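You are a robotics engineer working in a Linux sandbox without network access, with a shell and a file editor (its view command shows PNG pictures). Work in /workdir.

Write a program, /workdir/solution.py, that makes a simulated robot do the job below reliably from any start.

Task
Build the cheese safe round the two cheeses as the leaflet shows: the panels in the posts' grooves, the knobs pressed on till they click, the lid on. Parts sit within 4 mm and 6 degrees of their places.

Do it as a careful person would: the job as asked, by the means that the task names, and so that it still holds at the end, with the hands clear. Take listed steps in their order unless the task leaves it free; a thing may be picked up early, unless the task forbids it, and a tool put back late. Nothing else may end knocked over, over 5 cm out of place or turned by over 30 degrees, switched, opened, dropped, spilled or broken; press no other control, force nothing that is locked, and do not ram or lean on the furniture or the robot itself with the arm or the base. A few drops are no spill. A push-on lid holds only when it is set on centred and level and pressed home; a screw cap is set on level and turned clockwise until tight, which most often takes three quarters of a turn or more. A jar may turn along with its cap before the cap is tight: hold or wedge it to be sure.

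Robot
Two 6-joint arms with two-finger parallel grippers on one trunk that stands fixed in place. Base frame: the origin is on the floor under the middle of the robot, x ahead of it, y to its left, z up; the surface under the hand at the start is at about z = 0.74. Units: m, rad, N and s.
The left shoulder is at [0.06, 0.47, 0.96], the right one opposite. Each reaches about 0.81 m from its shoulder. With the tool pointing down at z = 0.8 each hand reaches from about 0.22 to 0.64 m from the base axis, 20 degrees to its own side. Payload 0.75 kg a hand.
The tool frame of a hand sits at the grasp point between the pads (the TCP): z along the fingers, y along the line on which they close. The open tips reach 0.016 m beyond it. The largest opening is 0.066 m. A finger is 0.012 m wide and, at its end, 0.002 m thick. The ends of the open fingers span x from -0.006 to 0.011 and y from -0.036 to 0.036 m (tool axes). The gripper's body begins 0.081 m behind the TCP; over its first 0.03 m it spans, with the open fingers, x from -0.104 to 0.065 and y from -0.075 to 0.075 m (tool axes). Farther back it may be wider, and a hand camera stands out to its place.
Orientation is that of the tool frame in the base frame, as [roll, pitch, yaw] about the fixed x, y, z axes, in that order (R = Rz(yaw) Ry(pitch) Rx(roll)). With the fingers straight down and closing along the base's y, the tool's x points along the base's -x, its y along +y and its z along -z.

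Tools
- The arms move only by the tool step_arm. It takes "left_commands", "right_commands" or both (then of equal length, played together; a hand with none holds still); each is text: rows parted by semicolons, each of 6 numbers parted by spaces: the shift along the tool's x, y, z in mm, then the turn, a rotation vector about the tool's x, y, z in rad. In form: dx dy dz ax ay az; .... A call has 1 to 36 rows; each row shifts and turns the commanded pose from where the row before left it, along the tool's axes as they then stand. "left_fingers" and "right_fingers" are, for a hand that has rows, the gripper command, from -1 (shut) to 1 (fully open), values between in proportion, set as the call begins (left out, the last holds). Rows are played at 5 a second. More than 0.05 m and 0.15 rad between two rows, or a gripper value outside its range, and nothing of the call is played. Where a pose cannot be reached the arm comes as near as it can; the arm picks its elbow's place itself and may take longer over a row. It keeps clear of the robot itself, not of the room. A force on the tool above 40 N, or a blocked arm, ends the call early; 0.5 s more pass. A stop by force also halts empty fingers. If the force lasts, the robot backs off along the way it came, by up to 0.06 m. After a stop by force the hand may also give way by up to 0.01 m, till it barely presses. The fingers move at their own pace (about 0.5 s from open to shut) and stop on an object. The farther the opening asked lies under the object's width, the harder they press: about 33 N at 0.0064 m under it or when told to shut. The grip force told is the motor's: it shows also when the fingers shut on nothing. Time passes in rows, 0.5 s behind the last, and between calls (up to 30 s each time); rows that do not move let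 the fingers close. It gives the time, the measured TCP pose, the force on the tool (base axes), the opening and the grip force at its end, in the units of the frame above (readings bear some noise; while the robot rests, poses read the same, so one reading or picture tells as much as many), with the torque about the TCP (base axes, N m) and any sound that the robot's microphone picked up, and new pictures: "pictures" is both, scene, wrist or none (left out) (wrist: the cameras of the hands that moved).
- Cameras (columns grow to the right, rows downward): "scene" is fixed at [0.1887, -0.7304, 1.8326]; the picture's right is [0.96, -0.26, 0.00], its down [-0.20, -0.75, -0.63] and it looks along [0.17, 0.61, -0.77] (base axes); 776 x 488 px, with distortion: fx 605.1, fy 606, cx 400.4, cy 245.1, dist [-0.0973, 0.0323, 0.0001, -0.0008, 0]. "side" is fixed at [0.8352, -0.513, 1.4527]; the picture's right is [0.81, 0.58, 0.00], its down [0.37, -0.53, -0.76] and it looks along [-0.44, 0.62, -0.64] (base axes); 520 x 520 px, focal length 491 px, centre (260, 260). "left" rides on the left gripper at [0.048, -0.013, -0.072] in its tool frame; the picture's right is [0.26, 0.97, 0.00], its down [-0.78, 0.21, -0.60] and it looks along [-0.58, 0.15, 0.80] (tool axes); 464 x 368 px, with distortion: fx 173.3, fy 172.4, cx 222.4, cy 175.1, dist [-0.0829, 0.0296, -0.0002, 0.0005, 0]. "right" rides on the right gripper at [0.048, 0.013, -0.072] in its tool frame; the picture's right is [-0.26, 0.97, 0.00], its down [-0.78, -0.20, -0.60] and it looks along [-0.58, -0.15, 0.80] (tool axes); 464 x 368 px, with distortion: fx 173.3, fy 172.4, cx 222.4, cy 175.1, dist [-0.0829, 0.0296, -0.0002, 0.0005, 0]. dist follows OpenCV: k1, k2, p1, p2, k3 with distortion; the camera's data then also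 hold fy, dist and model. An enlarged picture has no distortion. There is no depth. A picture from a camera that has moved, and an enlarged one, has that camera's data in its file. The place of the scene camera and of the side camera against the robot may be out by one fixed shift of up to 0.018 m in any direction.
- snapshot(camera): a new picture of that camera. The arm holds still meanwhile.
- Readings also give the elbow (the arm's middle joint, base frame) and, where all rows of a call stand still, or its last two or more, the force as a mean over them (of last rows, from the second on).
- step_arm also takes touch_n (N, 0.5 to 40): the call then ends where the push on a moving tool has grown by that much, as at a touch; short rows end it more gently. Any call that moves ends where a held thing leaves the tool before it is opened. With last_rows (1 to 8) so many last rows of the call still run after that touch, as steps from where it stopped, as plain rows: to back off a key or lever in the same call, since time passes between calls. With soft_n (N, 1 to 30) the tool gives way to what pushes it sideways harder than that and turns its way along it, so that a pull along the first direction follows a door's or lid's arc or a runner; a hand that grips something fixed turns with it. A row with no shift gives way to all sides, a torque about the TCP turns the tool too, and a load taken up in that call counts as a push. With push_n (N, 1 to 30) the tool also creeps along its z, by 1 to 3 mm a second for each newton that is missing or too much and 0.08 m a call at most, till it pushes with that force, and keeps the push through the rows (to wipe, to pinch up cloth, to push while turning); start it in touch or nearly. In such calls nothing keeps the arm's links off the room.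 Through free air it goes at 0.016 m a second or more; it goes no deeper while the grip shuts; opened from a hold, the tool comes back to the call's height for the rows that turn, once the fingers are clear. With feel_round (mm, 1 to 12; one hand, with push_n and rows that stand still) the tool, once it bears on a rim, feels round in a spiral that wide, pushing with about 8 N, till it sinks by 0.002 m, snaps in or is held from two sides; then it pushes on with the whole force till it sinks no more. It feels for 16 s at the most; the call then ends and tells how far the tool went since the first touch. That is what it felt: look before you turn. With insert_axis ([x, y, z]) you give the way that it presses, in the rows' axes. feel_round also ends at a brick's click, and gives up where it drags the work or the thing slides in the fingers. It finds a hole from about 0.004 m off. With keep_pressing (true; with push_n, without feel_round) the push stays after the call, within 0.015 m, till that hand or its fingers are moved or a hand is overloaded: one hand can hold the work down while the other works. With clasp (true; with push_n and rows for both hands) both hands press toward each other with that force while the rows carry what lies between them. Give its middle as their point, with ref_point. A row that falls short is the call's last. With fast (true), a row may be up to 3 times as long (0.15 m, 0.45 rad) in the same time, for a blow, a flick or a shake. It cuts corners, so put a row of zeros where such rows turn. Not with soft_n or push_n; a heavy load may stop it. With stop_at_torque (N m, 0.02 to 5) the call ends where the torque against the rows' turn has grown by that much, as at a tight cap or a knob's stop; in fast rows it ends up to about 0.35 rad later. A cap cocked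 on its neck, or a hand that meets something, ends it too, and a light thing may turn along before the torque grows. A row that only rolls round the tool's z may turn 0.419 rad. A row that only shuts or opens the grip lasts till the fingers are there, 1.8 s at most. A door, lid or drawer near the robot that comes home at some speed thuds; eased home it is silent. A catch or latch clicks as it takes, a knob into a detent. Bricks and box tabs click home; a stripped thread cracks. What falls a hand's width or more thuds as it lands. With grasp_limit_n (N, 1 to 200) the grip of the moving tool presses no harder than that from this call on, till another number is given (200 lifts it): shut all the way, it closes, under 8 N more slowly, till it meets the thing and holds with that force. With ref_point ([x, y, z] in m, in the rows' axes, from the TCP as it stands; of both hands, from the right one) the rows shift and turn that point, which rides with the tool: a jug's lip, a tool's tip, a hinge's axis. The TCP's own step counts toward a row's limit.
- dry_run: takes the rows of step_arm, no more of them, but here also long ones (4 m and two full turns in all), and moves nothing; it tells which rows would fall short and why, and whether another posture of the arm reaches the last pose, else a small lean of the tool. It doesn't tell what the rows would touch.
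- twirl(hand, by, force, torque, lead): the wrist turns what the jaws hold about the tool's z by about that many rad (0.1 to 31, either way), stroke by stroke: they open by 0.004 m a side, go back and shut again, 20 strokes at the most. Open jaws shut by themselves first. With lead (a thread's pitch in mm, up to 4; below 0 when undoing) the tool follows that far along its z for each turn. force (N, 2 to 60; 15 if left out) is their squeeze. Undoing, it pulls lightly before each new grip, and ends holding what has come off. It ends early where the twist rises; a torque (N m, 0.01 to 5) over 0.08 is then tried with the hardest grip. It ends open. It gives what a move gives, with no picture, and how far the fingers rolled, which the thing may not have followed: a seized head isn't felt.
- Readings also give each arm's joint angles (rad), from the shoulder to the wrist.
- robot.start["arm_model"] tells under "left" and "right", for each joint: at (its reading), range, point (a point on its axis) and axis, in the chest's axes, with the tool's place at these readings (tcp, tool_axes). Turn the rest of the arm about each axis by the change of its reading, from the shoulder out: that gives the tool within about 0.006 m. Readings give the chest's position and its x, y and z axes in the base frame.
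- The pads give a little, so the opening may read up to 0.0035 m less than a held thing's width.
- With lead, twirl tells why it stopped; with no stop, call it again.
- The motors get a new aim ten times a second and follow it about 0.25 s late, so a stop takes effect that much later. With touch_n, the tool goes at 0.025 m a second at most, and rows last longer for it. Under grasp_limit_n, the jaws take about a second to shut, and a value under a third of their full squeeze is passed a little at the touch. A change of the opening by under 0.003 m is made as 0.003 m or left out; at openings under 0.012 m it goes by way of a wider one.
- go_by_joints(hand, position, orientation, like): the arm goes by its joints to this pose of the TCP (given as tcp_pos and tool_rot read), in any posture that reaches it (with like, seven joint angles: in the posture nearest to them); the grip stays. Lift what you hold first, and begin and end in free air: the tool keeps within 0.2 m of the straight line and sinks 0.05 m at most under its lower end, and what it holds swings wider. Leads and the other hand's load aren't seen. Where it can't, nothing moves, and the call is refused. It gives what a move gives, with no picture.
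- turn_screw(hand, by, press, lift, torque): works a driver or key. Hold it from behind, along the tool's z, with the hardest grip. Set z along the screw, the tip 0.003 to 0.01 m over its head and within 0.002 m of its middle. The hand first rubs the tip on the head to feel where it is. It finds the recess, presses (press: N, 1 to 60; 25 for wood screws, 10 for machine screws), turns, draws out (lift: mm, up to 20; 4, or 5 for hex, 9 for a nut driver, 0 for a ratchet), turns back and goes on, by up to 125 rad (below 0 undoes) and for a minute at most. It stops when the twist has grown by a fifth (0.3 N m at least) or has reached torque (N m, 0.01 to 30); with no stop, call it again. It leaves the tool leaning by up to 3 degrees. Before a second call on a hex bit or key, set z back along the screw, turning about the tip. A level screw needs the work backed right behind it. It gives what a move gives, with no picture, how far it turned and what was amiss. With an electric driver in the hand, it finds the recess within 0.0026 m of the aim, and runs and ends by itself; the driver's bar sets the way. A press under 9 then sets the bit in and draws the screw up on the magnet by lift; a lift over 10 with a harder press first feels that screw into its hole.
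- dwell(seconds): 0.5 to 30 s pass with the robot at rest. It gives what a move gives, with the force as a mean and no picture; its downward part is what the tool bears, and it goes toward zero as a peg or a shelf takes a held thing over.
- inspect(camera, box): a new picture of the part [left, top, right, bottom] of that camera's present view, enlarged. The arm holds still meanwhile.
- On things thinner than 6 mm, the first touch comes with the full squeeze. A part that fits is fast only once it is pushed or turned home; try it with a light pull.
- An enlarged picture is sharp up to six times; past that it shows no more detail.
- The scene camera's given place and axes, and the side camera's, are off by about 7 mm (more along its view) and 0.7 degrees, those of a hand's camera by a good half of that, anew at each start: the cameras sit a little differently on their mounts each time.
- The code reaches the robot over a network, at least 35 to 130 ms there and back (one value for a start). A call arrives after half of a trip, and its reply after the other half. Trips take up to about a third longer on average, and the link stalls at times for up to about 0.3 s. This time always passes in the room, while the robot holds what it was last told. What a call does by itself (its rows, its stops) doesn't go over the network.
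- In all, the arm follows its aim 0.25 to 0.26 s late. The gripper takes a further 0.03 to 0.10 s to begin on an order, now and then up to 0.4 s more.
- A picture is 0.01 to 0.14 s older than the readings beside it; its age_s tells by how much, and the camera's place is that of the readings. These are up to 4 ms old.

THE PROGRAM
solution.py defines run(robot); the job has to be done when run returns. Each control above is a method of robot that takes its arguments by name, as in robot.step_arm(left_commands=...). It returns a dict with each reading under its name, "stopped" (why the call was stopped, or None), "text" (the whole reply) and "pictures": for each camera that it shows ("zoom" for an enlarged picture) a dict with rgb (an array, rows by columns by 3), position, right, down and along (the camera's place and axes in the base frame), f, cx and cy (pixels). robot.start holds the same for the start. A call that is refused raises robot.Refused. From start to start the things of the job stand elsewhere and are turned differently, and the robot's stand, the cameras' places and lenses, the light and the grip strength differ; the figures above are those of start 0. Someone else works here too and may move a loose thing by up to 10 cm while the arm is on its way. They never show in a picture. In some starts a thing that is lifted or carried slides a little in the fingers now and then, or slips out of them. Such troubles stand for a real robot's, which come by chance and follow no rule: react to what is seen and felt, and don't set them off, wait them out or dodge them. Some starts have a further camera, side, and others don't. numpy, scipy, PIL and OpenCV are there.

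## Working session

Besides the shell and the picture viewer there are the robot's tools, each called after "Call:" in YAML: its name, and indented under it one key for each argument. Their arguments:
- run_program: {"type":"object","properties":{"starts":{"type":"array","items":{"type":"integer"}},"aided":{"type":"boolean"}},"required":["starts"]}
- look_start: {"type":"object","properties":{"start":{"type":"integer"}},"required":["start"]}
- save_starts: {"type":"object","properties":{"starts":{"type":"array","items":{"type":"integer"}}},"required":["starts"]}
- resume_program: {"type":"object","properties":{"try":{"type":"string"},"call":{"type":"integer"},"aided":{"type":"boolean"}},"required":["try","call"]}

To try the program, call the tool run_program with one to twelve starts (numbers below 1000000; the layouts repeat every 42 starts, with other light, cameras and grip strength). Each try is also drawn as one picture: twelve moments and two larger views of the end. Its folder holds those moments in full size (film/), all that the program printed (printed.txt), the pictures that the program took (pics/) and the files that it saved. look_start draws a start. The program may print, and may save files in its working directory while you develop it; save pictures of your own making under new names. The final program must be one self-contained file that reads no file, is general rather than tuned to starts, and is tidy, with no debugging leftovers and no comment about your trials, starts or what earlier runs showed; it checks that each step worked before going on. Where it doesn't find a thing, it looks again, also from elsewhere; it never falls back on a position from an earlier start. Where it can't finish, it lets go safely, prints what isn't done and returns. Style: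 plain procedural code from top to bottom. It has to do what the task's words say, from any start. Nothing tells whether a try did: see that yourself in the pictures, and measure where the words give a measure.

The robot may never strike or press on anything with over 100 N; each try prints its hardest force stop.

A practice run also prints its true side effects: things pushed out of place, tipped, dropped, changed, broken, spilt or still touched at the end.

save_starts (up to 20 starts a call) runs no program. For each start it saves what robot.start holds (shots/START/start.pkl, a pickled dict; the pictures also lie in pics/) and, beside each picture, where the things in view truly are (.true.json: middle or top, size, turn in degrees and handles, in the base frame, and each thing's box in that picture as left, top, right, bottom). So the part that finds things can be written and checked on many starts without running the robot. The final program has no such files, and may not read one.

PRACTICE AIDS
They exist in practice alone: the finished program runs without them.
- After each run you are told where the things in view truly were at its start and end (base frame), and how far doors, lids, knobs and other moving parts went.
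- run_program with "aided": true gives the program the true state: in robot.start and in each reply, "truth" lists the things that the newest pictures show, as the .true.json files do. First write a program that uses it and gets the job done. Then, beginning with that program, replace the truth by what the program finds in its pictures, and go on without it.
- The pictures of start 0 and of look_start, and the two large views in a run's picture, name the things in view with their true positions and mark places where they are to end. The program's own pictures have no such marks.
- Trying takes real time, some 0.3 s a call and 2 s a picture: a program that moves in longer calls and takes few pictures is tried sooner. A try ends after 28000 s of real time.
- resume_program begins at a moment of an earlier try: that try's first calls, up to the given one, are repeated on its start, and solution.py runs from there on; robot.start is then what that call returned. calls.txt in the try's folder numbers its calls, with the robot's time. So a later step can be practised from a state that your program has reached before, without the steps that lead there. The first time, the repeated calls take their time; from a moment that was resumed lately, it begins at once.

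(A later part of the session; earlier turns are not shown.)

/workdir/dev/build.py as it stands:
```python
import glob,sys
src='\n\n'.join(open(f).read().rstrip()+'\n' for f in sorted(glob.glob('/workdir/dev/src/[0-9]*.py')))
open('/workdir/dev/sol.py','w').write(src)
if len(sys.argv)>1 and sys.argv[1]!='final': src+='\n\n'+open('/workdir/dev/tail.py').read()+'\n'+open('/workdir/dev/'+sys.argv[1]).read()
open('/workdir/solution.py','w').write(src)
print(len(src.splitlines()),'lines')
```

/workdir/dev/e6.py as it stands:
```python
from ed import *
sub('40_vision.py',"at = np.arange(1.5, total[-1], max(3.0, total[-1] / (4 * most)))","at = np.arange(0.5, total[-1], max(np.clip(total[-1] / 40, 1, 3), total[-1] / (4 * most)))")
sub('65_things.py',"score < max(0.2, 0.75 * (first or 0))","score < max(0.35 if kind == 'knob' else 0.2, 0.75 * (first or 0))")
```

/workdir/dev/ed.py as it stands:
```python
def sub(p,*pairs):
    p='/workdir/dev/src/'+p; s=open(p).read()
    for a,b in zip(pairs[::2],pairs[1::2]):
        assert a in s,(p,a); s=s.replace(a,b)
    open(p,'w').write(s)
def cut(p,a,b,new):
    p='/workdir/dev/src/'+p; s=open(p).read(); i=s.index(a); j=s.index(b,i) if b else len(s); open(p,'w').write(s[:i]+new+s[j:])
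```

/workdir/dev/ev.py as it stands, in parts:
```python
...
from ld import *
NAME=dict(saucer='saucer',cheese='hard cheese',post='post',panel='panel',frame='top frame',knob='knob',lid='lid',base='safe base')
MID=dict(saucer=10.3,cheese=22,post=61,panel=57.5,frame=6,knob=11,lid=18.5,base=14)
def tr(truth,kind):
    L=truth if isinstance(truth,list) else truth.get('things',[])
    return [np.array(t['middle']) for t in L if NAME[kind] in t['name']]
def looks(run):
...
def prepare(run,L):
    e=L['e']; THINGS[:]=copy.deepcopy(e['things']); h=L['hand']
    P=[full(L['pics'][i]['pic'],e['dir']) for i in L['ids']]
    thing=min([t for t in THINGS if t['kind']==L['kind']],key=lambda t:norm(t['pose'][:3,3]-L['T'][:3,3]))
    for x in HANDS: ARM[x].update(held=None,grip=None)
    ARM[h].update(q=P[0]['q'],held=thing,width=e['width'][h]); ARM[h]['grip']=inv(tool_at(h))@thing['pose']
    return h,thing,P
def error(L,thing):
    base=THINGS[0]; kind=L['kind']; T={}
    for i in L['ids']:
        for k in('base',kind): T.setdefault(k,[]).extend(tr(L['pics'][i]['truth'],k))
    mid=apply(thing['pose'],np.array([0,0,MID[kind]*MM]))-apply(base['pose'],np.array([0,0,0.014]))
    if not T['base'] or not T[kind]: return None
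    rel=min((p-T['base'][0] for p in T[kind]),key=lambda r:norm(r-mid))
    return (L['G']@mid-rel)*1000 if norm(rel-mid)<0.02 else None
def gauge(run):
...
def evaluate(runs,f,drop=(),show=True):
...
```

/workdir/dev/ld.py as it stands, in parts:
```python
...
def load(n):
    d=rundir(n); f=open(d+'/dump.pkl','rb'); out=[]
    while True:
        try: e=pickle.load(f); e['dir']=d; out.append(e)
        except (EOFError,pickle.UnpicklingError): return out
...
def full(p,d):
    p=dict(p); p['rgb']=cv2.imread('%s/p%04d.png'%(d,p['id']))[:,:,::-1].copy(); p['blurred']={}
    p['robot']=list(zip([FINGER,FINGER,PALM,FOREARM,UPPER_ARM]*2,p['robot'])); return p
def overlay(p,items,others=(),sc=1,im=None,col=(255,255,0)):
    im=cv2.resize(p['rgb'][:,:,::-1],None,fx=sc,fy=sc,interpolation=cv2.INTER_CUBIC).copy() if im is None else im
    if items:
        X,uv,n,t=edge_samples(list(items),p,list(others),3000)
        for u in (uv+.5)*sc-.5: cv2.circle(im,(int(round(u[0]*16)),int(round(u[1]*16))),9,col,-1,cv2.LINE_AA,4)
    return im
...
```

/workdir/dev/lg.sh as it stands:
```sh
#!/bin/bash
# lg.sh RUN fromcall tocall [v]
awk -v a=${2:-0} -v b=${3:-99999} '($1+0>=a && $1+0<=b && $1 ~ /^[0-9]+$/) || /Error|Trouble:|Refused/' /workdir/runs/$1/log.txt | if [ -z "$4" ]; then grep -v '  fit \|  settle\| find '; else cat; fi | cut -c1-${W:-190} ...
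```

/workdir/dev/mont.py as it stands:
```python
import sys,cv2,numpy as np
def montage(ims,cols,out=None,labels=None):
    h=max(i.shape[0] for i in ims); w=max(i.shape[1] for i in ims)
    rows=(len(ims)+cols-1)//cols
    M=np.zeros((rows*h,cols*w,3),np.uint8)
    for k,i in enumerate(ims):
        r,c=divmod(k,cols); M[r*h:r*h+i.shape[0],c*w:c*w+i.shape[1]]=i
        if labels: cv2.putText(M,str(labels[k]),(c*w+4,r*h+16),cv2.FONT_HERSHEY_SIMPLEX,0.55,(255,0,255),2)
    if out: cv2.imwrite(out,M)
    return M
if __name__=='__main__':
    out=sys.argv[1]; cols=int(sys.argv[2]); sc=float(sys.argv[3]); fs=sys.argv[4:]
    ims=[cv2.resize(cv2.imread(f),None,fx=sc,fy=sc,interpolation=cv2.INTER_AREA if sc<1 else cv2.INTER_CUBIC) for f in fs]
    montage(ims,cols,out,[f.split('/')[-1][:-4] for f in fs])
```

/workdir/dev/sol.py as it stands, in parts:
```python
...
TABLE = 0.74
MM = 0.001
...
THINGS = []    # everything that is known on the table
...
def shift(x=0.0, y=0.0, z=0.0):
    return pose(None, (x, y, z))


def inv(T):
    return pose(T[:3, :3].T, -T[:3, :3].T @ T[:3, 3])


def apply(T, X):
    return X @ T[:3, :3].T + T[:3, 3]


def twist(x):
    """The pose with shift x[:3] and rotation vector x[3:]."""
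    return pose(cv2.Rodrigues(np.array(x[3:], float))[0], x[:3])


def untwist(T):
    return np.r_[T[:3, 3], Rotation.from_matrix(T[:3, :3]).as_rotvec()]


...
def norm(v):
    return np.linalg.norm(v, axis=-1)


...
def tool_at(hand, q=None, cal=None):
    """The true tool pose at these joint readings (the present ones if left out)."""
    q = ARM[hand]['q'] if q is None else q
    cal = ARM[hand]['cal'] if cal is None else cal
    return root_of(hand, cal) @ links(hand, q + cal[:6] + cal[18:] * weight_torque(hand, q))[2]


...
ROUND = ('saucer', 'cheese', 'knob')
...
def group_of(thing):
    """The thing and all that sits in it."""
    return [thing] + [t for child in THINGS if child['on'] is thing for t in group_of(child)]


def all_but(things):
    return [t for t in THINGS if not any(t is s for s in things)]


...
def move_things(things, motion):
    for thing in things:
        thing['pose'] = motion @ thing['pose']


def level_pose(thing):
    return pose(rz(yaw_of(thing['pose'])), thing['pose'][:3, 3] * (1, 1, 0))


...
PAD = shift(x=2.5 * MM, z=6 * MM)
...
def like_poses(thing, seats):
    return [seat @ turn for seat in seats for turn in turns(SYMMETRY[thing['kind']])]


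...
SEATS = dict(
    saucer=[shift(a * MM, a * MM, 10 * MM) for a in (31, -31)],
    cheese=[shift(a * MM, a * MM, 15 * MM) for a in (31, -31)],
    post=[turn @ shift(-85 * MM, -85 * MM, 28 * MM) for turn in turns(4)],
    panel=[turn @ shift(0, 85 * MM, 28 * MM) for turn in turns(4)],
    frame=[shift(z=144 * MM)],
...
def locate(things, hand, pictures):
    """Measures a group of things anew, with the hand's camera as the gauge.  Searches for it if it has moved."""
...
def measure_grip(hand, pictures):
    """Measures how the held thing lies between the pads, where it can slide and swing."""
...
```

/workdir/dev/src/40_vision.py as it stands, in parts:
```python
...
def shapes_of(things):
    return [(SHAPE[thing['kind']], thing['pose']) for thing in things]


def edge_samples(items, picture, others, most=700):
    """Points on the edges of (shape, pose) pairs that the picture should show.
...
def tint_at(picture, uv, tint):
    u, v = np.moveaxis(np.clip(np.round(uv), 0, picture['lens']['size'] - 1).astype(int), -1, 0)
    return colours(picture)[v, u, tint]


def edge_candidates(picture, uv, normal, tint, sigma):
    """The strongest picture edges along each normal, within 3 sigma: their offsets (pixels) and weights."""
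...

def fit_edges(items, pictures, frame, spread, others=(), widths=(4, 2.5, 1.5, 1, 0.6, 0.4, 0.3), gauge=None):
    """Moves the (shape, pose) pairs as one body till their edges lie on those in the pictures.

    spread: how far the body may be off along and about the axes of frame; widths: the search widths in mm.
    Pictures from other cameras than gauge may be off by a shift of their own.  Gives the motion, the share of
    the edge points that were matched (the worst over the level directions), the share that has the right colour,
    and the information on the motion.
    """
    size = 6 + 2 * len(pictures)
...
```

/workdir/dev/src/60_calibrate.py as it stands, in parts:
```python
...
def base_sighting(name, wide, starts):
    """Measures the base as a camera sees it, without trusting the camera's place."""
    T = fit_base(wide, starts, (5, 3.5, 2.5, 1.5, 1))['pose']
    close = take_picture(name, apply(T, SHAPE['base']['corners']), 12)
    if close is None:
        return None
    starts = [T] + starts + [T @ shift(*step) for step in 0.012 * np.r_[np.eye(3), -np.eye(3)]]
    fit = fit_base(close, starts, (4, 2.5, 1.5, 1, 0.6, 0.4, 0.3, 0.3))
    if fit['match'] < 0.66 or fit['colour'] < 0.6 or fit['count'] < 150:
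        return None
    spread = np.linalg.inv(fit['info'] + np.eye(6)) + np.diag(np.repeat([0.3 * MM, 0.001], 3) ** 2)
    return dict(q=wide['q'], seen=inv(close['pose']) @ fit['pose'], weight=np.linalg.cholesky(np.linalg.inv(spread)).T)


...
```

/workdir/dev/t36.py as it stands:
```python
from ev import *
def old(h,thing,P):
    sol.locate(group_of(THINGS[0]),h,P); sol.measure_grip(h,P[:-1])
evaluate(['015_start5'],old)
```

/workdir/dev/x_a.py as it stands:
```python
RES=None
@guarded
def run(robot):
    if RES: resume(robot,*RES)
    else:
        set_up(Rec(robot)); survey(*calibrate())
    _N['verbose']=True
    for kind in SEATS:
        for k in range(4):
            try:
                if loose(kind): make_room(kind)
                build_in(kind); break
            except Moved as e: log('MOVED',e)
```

```bash
cd /workdir/dev && cat > t37.py <<'E'
from ld import *
D=load('015_start5')
e=[e for e in D if e['tag']=='pic'][-1]
t=e['truth']
print(type(t))
for x in (t if isinstance(t,list) else t.items()): print(x)
E
python t37.py | cut -c1-260; ./lg.sh 015_start5 990 1200 | cut -c1-150 | head -70
```

```text
<class 'list'>
{'name': 'cheese safe base', 'centre': [0.464, 0.256, 0.754], 'size': [0.2, 0.2, 0.028], 'yaw': -96.0, 'tilt': 0, 'foot_top_z': [0.74, 0.768]}
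{'name': 'grooved corner post', 'centre': [0.558, 0.331, 0.829], 'size': [0.026, 0.026, 0.156], 'yaw': 174.0, 'tilt': 0, 'foot_top_z': [0.751, 0.907]}
{'name': 'grooved corner post', 'centre': [0.539, 0.162, 0.829], 'size': [0.026, 0.026, 0.156], 'yaw': 84.0, 'tilt': 0, 'foot_top_z': [0.751, 0.907]}
{'name': 'grooved corner post', 'centre': [0.389, 0.349, 0.829], 'size': [0.026, 0.026, 0.156], 'yaw': -96.0, 'tilt': 0, 'foot_top_z': [0.751, 0.907]}
{'name': 'grooved corner post', 'centre': [0.37, 0.18, 0.829], 'size': [0.026, 0.026, 0.156], 'yaw': -8.0, 'tilt': 0, 'foot_top_z': [0.751, 0.907]}
{'name': 'gauze panel', 'centre': [0.549, 0.246, 0.825], 'size': [0.157, 0.006, 0.115], 'yaw': -96.0, 'tilt': 0, 'foot_top_z': [0.768, 0.883]}
{'name': 'gauze panel', 'centre': [0.379, 0.264, 0.825], 'size': [0.157, 0.006, 0.115], 'yaw': -96.0, 'tilt': 0, 'foot_top_z': [0.768, 0.883]}
{'name': 'gauze panel', 'centre': [0.455, 0.171, 0.825], 'size': [0.157, 0.006, 0.115], 'yaw': -6.0, 'tilt': 0, 'foot_top_z': [0.768, 0.883]}
{'name': 'gauze panel', 'centre': [0.473, 0.34, 0.825], 'size': [0.157, 0.006, 0.115], 'yaw': -6.0, 'tilt': 0, 'foot_top_z': [0.768, 0.883]}
{'name': 'small clay saucer', 'centre': [0.436, 0.291, 0.76], 'size': [0.072, 0.07, 0.021], 'yaw': 138.0, 'tilt': 0, 'foot_top_z': [0.75, 0.771]}
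{'name': 'small hard cheese', 'centre': [0.49, 0.221, 0.777], 'size': [0.049, 0.049, 0.044], 'yaw': -86.0, 'tilt': 0, 'foot_top_z': [0.755, 0.799]}
{'name': 'small clay saucer', 'centre': [0.49, 0.222, 0.76], 'size': [0.072, 0.07, 0.021], 'yaw': 11.0, 'tilt': 0, 'foot_top_z': [0.75, 0.771]}
{'name': 'small hard cheese', 'centre': [0.435, 0.29, 0.777], 'size': [0.049, 0.049, 0.044], 'yaw': 87.0, 'tilt': 0, 'foot_top_z': [0.755, 0.799]}
{'name': 'top frame', 'centre': [0.466, 0.263, 0.915], 'size': [0.2, 0.2, 0.012], 'yaw': -97.0, 'tilt': 1, 'foot_top_z': [0.907, 0.924]}
{'name': 'green safe lid', 'centre': [0.578, -0.289, 0.758], 'size': [0.147, 0.147, 0.037], 'yaw': 169.0, 'tilt': 0, 'foot_top_z': [0.74, 0.777]}
{'name': 'red corner knob', 'centre': [0.627, 0.109, 0.751], 'size': [0.022, 0.022, 0.022], 'yaw': 167.0, 'tilt': 0, 'foot_top_z': [0.74, 0.762]}
 990 1350 lower 0.0 [-1.8 1.8 -2.7 -6.3 -0.1 -3.1] F [ 3.5 -1. 4.5]
 997 1355 seated panel [-1.1 0.6 -0. -0. -0. -3.1]
 997 1355 ===== frame cpu 115 wall 1166
 997 1355 approach left frame [501.4 480.8 741.3] tilt 0
1003 1364 MOVED the frame has moved
1003 1364 ===== frame cpu 115 wall 1173
1003 1364 approach left frame [518.1 449.5 741.8] tilt 0
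1012 1374 lower 0.0 [-3.1 0.1 -1.3 0.5 -4.9 -5.7] F [ 3.9 -0.6 4.9]
1017 1379 closed 29.3 23.3
1022 1382 grip moved 1.3 w 29.3
1022 1382 set_into left
1022 1382 ===== set cpu 115 wall 1184
1028 1390 grip moved 1.0 w 29.3
1039 1399 grip moved 0.4 w 29.3
1045 1406 lower 29.1 [ -2.1 -0.7 -29. 3.1 -11.9 0.6] F [-1.5 0.1 13. ]
1056 1413 grip moved 1.6 w 29.3
1062 1420 lower 29.7 [ -2.8 -0.4 -29.5 3.9 -8.8 -1.7] F [ 2. 0.5 12.5]
1073 1427 grip moved 3.6 w 29.3
1079 1434 lower 25.3 [ -0.7 0.3 -25.2 3.8 -5.8 2.6] F [ 6.9 -3.4 16.8]
1090 1441 grip moved 4.8 w 29.3
1096 1448 lower 30.3 [ -1.1 -0.2 -30.2 0.7 -7.3 0.9] F [ 4.3 0.8 15.6]
1096 1448 Traceback (most recent call last):
<run_path>.Trouble: the frame does not go into its place
1096 1448 ===== end cpu 120 wall 1295
```

View /workdir/start0/pics/000_scene.png

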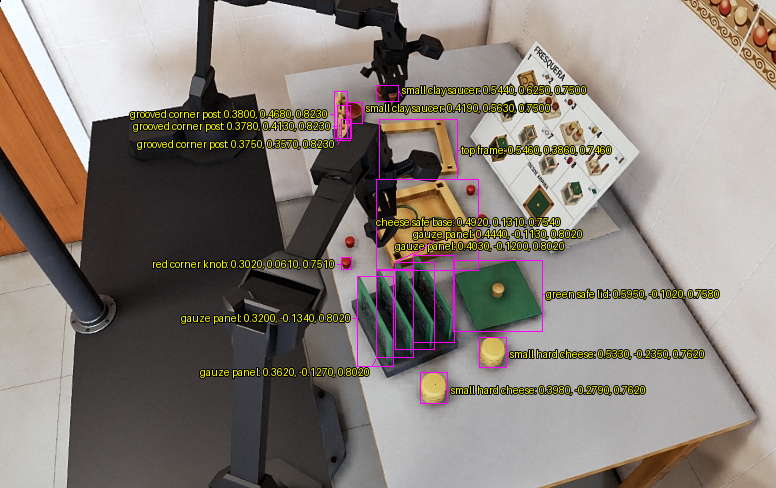

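```bash
cd /workdir/dev && sed -i "s/t\['middle'\]/t['centre']/; s/frame='top frame'/frame='top frame'/; s/post=61/post=61/; s/panel=57.5/panel=57.5/" ev.py && python build.py x_a.py && time python t36.py
```

```text
1956 lines
148 sau [-0.9  0.1  0.9] | 154 sau [-0.4  0.2  1.5] | 187 sau [-0.4 -0.7  1. ] | 197 sau [-0.8 -0.3  0.9] | 358 che [0.6 0.1 0.3] | 364 che [1.2 0.2 0.3] | 429 che [0.2 0.2 0.2] | 436 che [0.1 0.  0.9] | 489 pos [-0.9 -0.1 -0.3] | 499 pos [-0.4 -0.4  0.1] | 539 pos [ 0.1 -0.6 -0.2] | 546 pos [-0.   0.1 -0. ] | 588 pos [ 0.4  0.4 -1.2] | 595 pos [ 0.7  0.1 -1.2] | 631 pos [ 0.3 -0.4  0.7] | 637 pos [0.3 0.5 0.9] | 701 pan [-0.1  0.5 -2.7] | 707 pan [-0.6  0.8 -3. ] | 789 pan [-0.4 -0.2 -2.9] | 796 pan [-0.8 -0.2 -2. ] | 870 pan [-0.2 -0.9 -2.3] | 881 pan [-0.8 -1.1 -2.5] | 936 pan [-0.  -0.8  0.3] | 943 pan [ 0.  -3.2  0.2] | 970 pan [ 0.  -1.4  0.2] | 1028 fra [-1.4 -0.4  1.6] | 1039 fra [-1.3  0.5  4.3] | 1056 fra [-1.4  1.7  4.8] | 1073 fra [-1.4  2.   4.8] | 1090 fra [-1.   2.3  5.3] | 
{'saucer': ([0.6, 0.4, 1.1], np.float64(0.9)), 'cheese': ([0.7, 0.2, 0.5], np.float64(1.2)), 'post': ([0.5, 0.4, 0.7], np.float64(0.9)), 'panel': ([0.4, 1.3, 2.1], np.float64(3.2)), 'frame': ([1.3, 1.6, 4.3], np.float64(2.5))}
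real	0m28.169s
user	0m37.605s
sys	0m0.291s
```

```bash
cd /workdir/dev && cat sf.py && ./lg.sh 015_start5 1022 1045 v | cut -c1-150 && python sf.py 015_start5 1039:0 1039:1
```

```text
# usage: sf.py RUN call[:k] ... -> overlay of fits that ended at these calls
from ld import *
D=load(sys.argv[1]); ims=[]; opt=[a for a in sys.argv[2:] if a[0]=='-']
for a in sys.argv[2:]:
    if a[0]=='-': continue
    if a[0]=='p':
        e=[e for e in D if e['tag']=='pic' and e['pic']['id']==int(a[1:])][0]; p=full(e['pic'],e['dir']); im=overlay(p,[] if '-r' in opt else shapes_of(e['things']),sc=464/p['rgb'].shape[1]*(1.4 if '-b' in opt else 1)); cv2.putText(im,a,(3,14),0,.5,(255,0,255)); ims.append(im); continue
    c,*k=a.split(':'); F=[e for e in D if e['tag']=='fit' and e['call']==int(c)]; e=F[int(k[0]) if k else 0]
    for p in e['pics']:
        p=full(p,e['dir']); it=[(SHAPE[k],e['res']['motion']@T) for k,T in e['items']]; ot=[(SHAPE[k],T) for k,T in e['others']]
        im=overlay(p,[] if '-r' in opt else it,ot,sc=464/p['rgb'].shape[1]*(1.4 if '-b' in opt else 1)); cv2.putText(im,str(p['id']),(3,14),0,.5,(255,0,255)); ims.append(im)
montage(ims,min(len(ims),3 if '-b' in opt else 4),'m1.png')
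1022 1382 fit frame 1 [1020, 1021, 1022] m0.89 c0.99 n1336 [ 0.2 0.8 0.2 -2.7 0.8 1.6]
1022 1382 grip moved 1.3 w 29.3
1022 1382 set_into left
1022 1382 ===== set cpu 115 wall 1184
1028 1390 fit base 13 [1025, 1026, 1027, 1028] m0.73 c0.69 n2088 [ 1.6 1.9 -1.4 -5.8 1.9 -2.5]
1028 1390 fit frame 1 [1025, 1026, 1027] m0.83 c0.98 n1226 [-0.3 -0. 0. 4.1 0.1 -2. ]
1028 1390 grip moved 1.0 w 29.3
1034 1398 settle [ 0.5 -0.2 0.4 0.2 1. 1.4]
1039 1399 fit base 13 [1036, 1037, 1038, 1039] m0.64 c0.61 n1797 [ -0.2 -1.5 -3.4 -19.9 2.4 -6.2]
1039 1399 fit frame 1 [1036, 1037, 1038] m0.84 c0.98 n1281 [ 0.3 -0.1 -0.1 -0.8 0.1 0.4]
1039 1399 grip moved 0.4 w 29.3
1044 1405 settle [-1.2 -0. -2. 2.6 -8.4 -1.2]
1045 1406 lower 29.1 [ -2.1 -0.7 -29. 3.1 -11.9 0.6] F [-1.5 0.1 13. ]
<run_path>.Trouble: the frame does not go into its place
```

View /workdir/dev/m1.png

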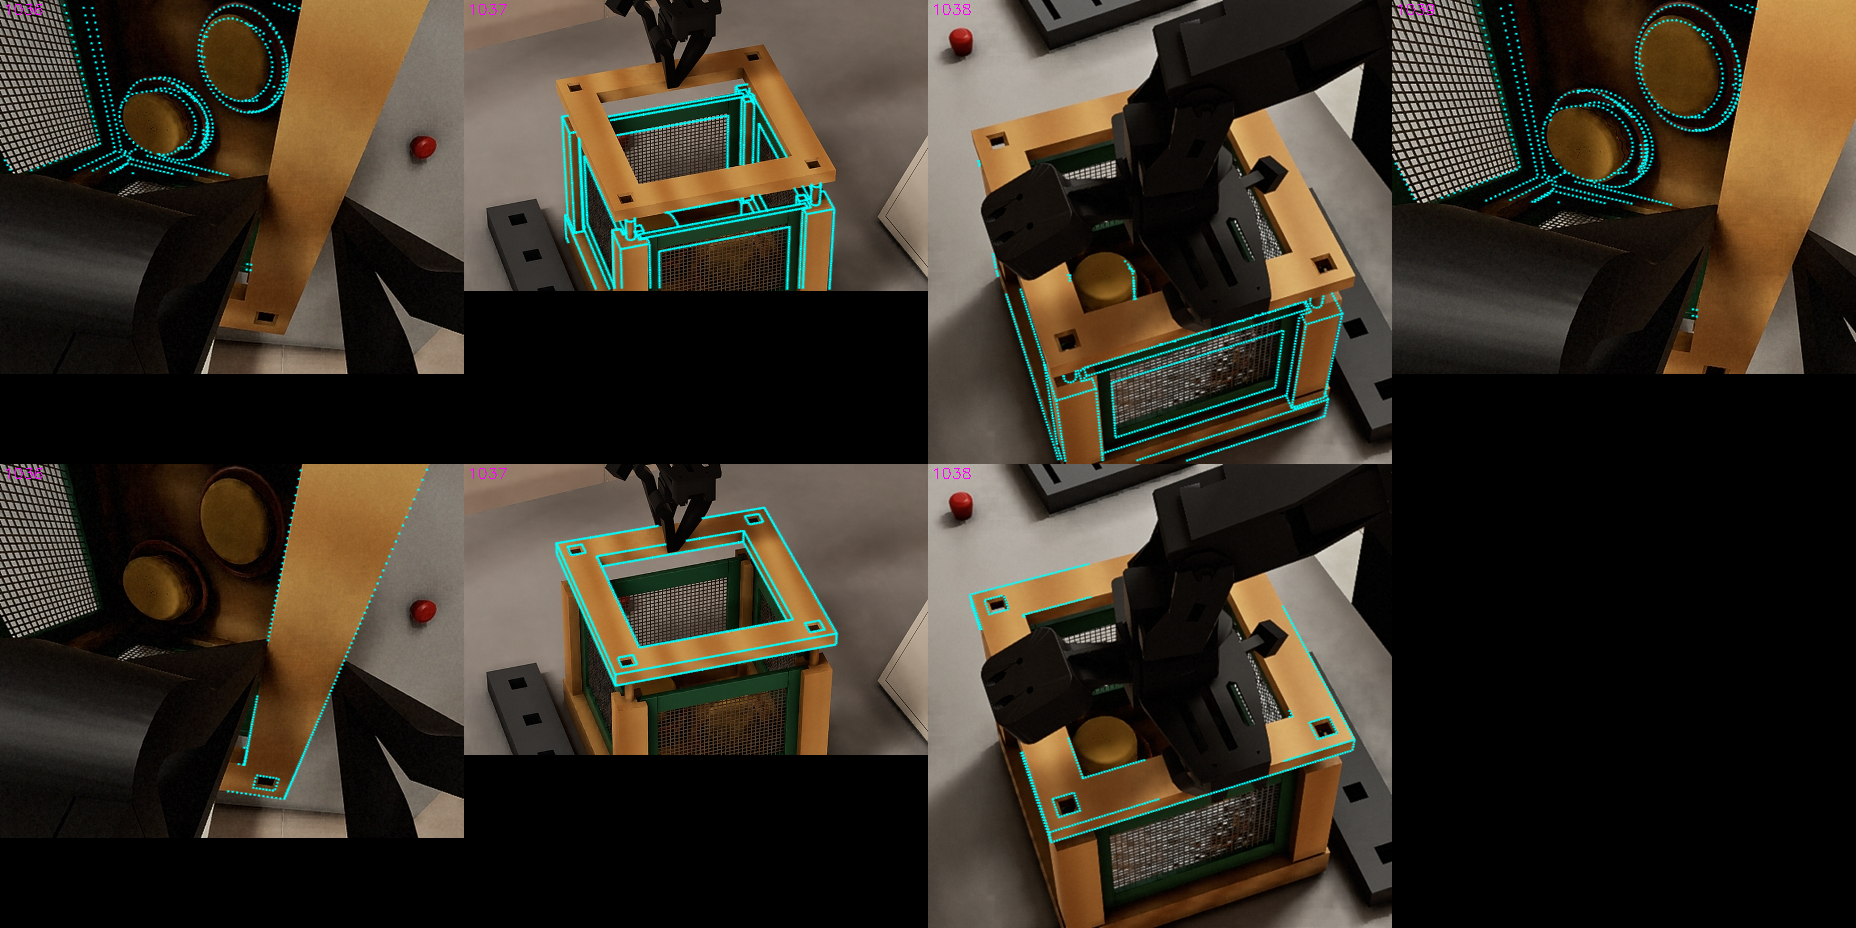

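```bash
cd /workdir/dev && cat > e8.py <<'E'
from ed import *
cut('40_vision.py','def fit_edges(',None,'''def edge_equations(items, frame, offset, picture, slip, others, width):
    """What a picture says about a body's motion in frame and about the picture's own slip, linearised.

    Gives the derivatives, the offsets of the candidate edges, their weights, and how well the colour agrees.
    """
    X, uv, normal, tint = edge_samples(items, picture, others)
    if len(X) < 12:
        return None
    seen = apply(inv(picture['pose']), X)
    scale = picture['lens']['f'][0] / seen[:, 2:]
    uv = uv + slip * scale
    sigma = max(0.8, width * MM * np.median(scale))
    found, weight = edge_candidates(picture, uv, normal, tint, sigma)
    push = (np.c_[normal, -(normal * seen[:, :2]).sum(1) / seen[:, 2]] * scale) @ picture['pose'][:3, :3].T @ frame[:3, :3]
    J = np.c_[push, np.cross(apply(inv(frame), X) - offset, push), normal * scale]
    return J / sigma, found / sigma, weight, tint_at(picture, uv + 2 * normal, tint)


def fit_bodies(bodies, pictures, others, widths, gauge=None):
    """Moves bodies till their edges lie on those in the pictures, searching the given widths (mm) one by one.

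    A body is a list of (shape, pose) pairs, a frame, and how far it may be off along and about that frame's axes.
    Pictures from other cameras than gauge may be off by a slip of their own.  Gives for each body its motion, the
    share of its edge points that were matched (the worst over the level directions), the share that has the right
    colour, and the information on the motion.
    """
    slips = np.repeat([1e-6 if gauge in (None, picture['name']) else 1.5 * MM for picture in pictures], 2)
    prior = np.diag(np.concatenate([spread for _, _, spread in bodies] + [slips]) ** -2.0)
    x, first = np.zeros(len(prior)), 6 * len(bodies)
    motions = lambda: [frame @ twist(x[6 * b:6 * b + 6]) @ inv(frame) for b, (_, frame, _) in enumerate(bodies)]
    for width in widths:
        moved = [[(shape, motion @ T) for shape, T in body[0]] for body, motion in zip(bodies, motions())]
        parts = [(np.zeros((0, len(x))), np.zeros((0, 5)), np.zeros((0, 5)), np.zeros(0), np.zeros(0), np.zeros(0))]
        for b, i in itertools.product(range(len(bodies)), range(len(pictures))):
            columns = np.r_[6 * b:6 * b + 6, first + 2 * i:first + 2 * i + 2]
            rest = list(others) + [item for items in moved[:b] + moved[b + 1:] for item in items]
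            part = edge_equations(moved[b], bodies[b][1], x[columns[:3]], pictures[i], x[columns[6:]], rest, width)
            if part:
                n = len(part[0])
                parts.append((part[0] @ np.eye(len(x))[columns], *part[1:], np.full(n, b), np.full(n, min(1 / 6, CAP / n))))
        J, found, weight, own, body, trust = (np.concatenate(a) for a in zip(*parts))
        step = np.zeros(len(x))
        for _ in range(6):
            w = weight * np.exp(-0.5 * (found - (J @ step)[:, None]) ** 2)
            w /= w.sum(1, keepdims=True) + 0.08
            info = J.T @ (J * (trust * w.sum(1))[:, None]) + prior
            step = np.linalg.solve(info, J.T @ (trust * (w * found).sum(1)) - prior @ x)
        x += step
    results = []
    for b, motion in enumerate(motions()):
        level, block = J[body == b, 6 * b:6 * b + 2], slice(6 * b, 6 * b + 6)
        matched = np.linalg.solve(level.T @ level + np.eye(2), level.T @ (level * w.sum(1)[body == b, None]))
        results.append(dict(motion=motion, match=np.linalg.eigvals(matched).real.min(), count=len(level),
                            colour=own[body == b].sum() / max(1, len(level)), spread=np.linalg.inv(info)[block, block]))
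    return results


def fit_edges(items, pictures, frame, spread, others=(), widths=(4, 2.5, 1.5, 1, 0.6, 0.4, 0.3), gauge=None):
    return fit_bodies([(items, frame, spread)], pictures, others, widths, gauge)[0]
CAP=1e9
''')
sub('60_calibrate.py',"np.linalg.inv(fit['info'] + np.eye(6)) + np.diag","fit['spread'] + np.diag")
E
python e8.py && python build.py x_a.py && cat > t36.py <<'E'
from ev import *
def old(h,thing,P):
    sol.locate(group_of(THINGS[0]),h,P); sol.measure_grip(h,P[:-1])
def nominal():
    base=THINGS[0]
    for t in group_of(base)[1:]:
        if t['kind'] in('post','panel','frame'):
            t['pose']=min(like_poses(t,[base['pose']@s for s in SEATS[t['kind']]]),key=lambda T:norm(untwist(inv(T)@t['pose'])))
def joint(h,thing,P,z=1,nom=False,noround=True,sl=3):
    base=THINGS[0]; G=group_of(base)
    move_things(G, level_pose(base) @ shift(z=TABLE) @ inv(base['pose']))
    if nom: nominal()
    sol.measure_grip(h,P[:-1])
    body=[t for t in G if not(noround and t['kind'] in ROUND and len(G)>5)]
    swing=0.05 if thing['kind'] in ROUND + ('lid', 'frame') else 0.02
    B=[(shapes_of(body),shift(*base['pose'][:3,3]),[sl*MM,sl*MM,z*MM,1e-4,1e-4,0.05]),(shapes_of([thing]),tool_at(h)@PAD,[3*MM,1.5*MM,3*MM,swing,0.1,swing])]
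    a,b=fit_bodies(B,P,shapes_of(all_but(body+[thing])),(3,2,1.3,0.8,0.5,0.4,0.3),h)
    move_things(G,a['motion']); thing['pose']=b['motion']@thing['pose']
R=['015_start5']
if __name__=='__main__':
  for cap in (1e9,15):
    sol.CAP=cap
    for drop in ((),('side',)):
        print('cap',cap,drop); evaluate(R,joint,drop,show=False)
E
time python t36.py
```

```text
1972 lines
cap 1000000000.0 ()

{'saucer': ([0.3, 0.3, 0.6], np.float64(0.6)), 'cheese': ([0.3, 0.4, 0.7], np.float64(0.7)), 'post': ([0.3, 0.3, 0.5], np.float64(0.6)), 'panel': ([0.5, 0.5, 0.9], np.float64(1.1)), 'frame': ([1.3, 5.3, 2.2], np.float64(8.4))}
cap 1000000000.0 ('side',)

{'saucer': ([0.5, 0.3, 0.7], np.float64(0.7)), 'cheese': ([0.5, 0.4, 0.5], np.float64(1.1)), 'post': ([0.3, 0.4, 0.4], np.float64(0.7)), 'panel': ([0.5, 0.7, 1.0], np.float64(1.3)), 'frame': ([1.7, 5.1, 0.8], np.float64(6.5))}
cap 15 ()

{'saucer': ([0.3, 0.2, 0.4], np.float64(0.6)), 'cheese': ([0.3, 0.4, 0.7], np.float64(0.7)), 'post': ([0.3, 0.3, 0.5], np.float64(0.6)), 'panel': ([0.4, 0.5, 0.7], np.float64(1.1)), 'frame': ([0.8, 5.9, 1.1], np.float64(8.6))}
cap 15 ('side',)

{'saucer': ([0.5, 0.3, 0.7], np.float64(0.7)), 'cheese': ([0.4, 0.2, 0.8], np.float64(1.0)), 'post': ([0.3, 0.4, 0.4], np.float64(0.6)), 'panel': ([0.4, 0.9, 1.0], np.float64(1.9)), 'frame': ([1.0, 4.4, 1.2], np.float64(6.8))}
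real	1m42.279s
user	2m34.824s
sys	0m0.570s
```

```bash
cd /workdir/dev && cat > t38.py <<'E'
from t36 import *
sol.CAP=15
run='015_start5'; ck(run); G=gauge(run); ims=[]
for L in looks(run):
    if L['kind']!='frame': continue
    L['G']=G; h,thing,P=prepare(run,L); b0=THINGS[0]['pose']
    joint(h,thing,P); print(L['call'],error(L,thing),untwist(inv(b0)@THINGS[0]['pose'])*1000,THINGS[0]['pose'][:3,3]*1000, tr(L['e']['truth'],'frame'),tr(L['e']['truth'],'base'),thing['pose'][:3,3]*1000)
    if L['call']==1028:
        for t in group_of(THINGS[0])[1:]:
            T=min(like_poses(t,[THINGS[0]['pose']@s for s in SEATS[t['kind']]]),key=lambda T:norm(untwist(inv(T)@t['pose']))); print(t['kind'],untwist(inv(T)@t['pose'])*1000)
        for p in P[1:3]: ims.append(overlay(p,shapes_of(group_of(THINGS[0])+[thing]),sc=900/p['rgb'].shape[1]))
montage(ims,2,'m1.png')
E
python t38.py
```

```text
1028 [-0.01  1.15 -1.33] [ 0.47 -0.02  1.49  1.09  1.59 -2.64] [469.47 240.92 741.24] [array([0.47, 0.26, 0.93])] [array([0.46, 0.26, 0.75])] [470.5  243.04 923.9 ]
panel [-1.1   0.58 -0.   -0.   -0.   -3.15]
panel [ 0.52  0.01 -0.    0.   -0.   -1.07]
panel [-0.3  -0.44  0.   -0.    0.   -0.77]
panel [-1.68 -0.46  0.    0.    0.    0.68]
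post [ 0.05 -0.15 -0.   -0.   -0.   -1.3 ]
post [-0.17  0.25  0.    0.    0.   -2.5 ]
post [ 0.09 -0.09  0.   -0.    0.   -1.2 ]
post [-0.24 -0.15  0.   -0.    0.    5.16]
saucer [-0.44  0.49 -0.    0.    0.    0.  ]
saucer [ 0.51 -0.81  0.    0.    0.   -0.  ]
cheese [-2.47 -0.29  0.    0.   -0.    0.  ]
cheese [-0.96 -1.54  0.   -0.    0.    0.  ]
1039 [0.3  1.59 1.25] [-2.53  1.35  1.15 -1.14 -5.96 -8.89] [469.31 240.04 739.73] [array([0.47, 0.26, 0.91])] [array([0.46, 0.26, 0.75])] [470.73 246.57 908.96]
1056 [-1.21  5.41  1.49] [ -4.44  -1.17   2.84   0.09 -19.99  18.52] [471.39 236.52 739.57] [array([0.47, 0.26, 0.91])] [array([0.46, 0.26, 0.75])] [473.41 248.8  909.02]
1073 [-0.38  8.35  0.3 ] [ -6.26   0.63   4.34   0.94 -21.42  15.98] [470.17 234.1  740.61] [array([0.47, 0.26, 0.92])] [array([0.46, 0.26, 0.75])] [473.06 248.21 909.87]
1090 [ 1.25  8.46 -0.03] [ -7.     1.1    4.59   0.24 -24.44   9.19] [469.21 233.62 740.93] [array([0.47, 0.26, 0.92])] [array([0.46, 0.26, 0.75])] [472.79 248.89 909.86]
```

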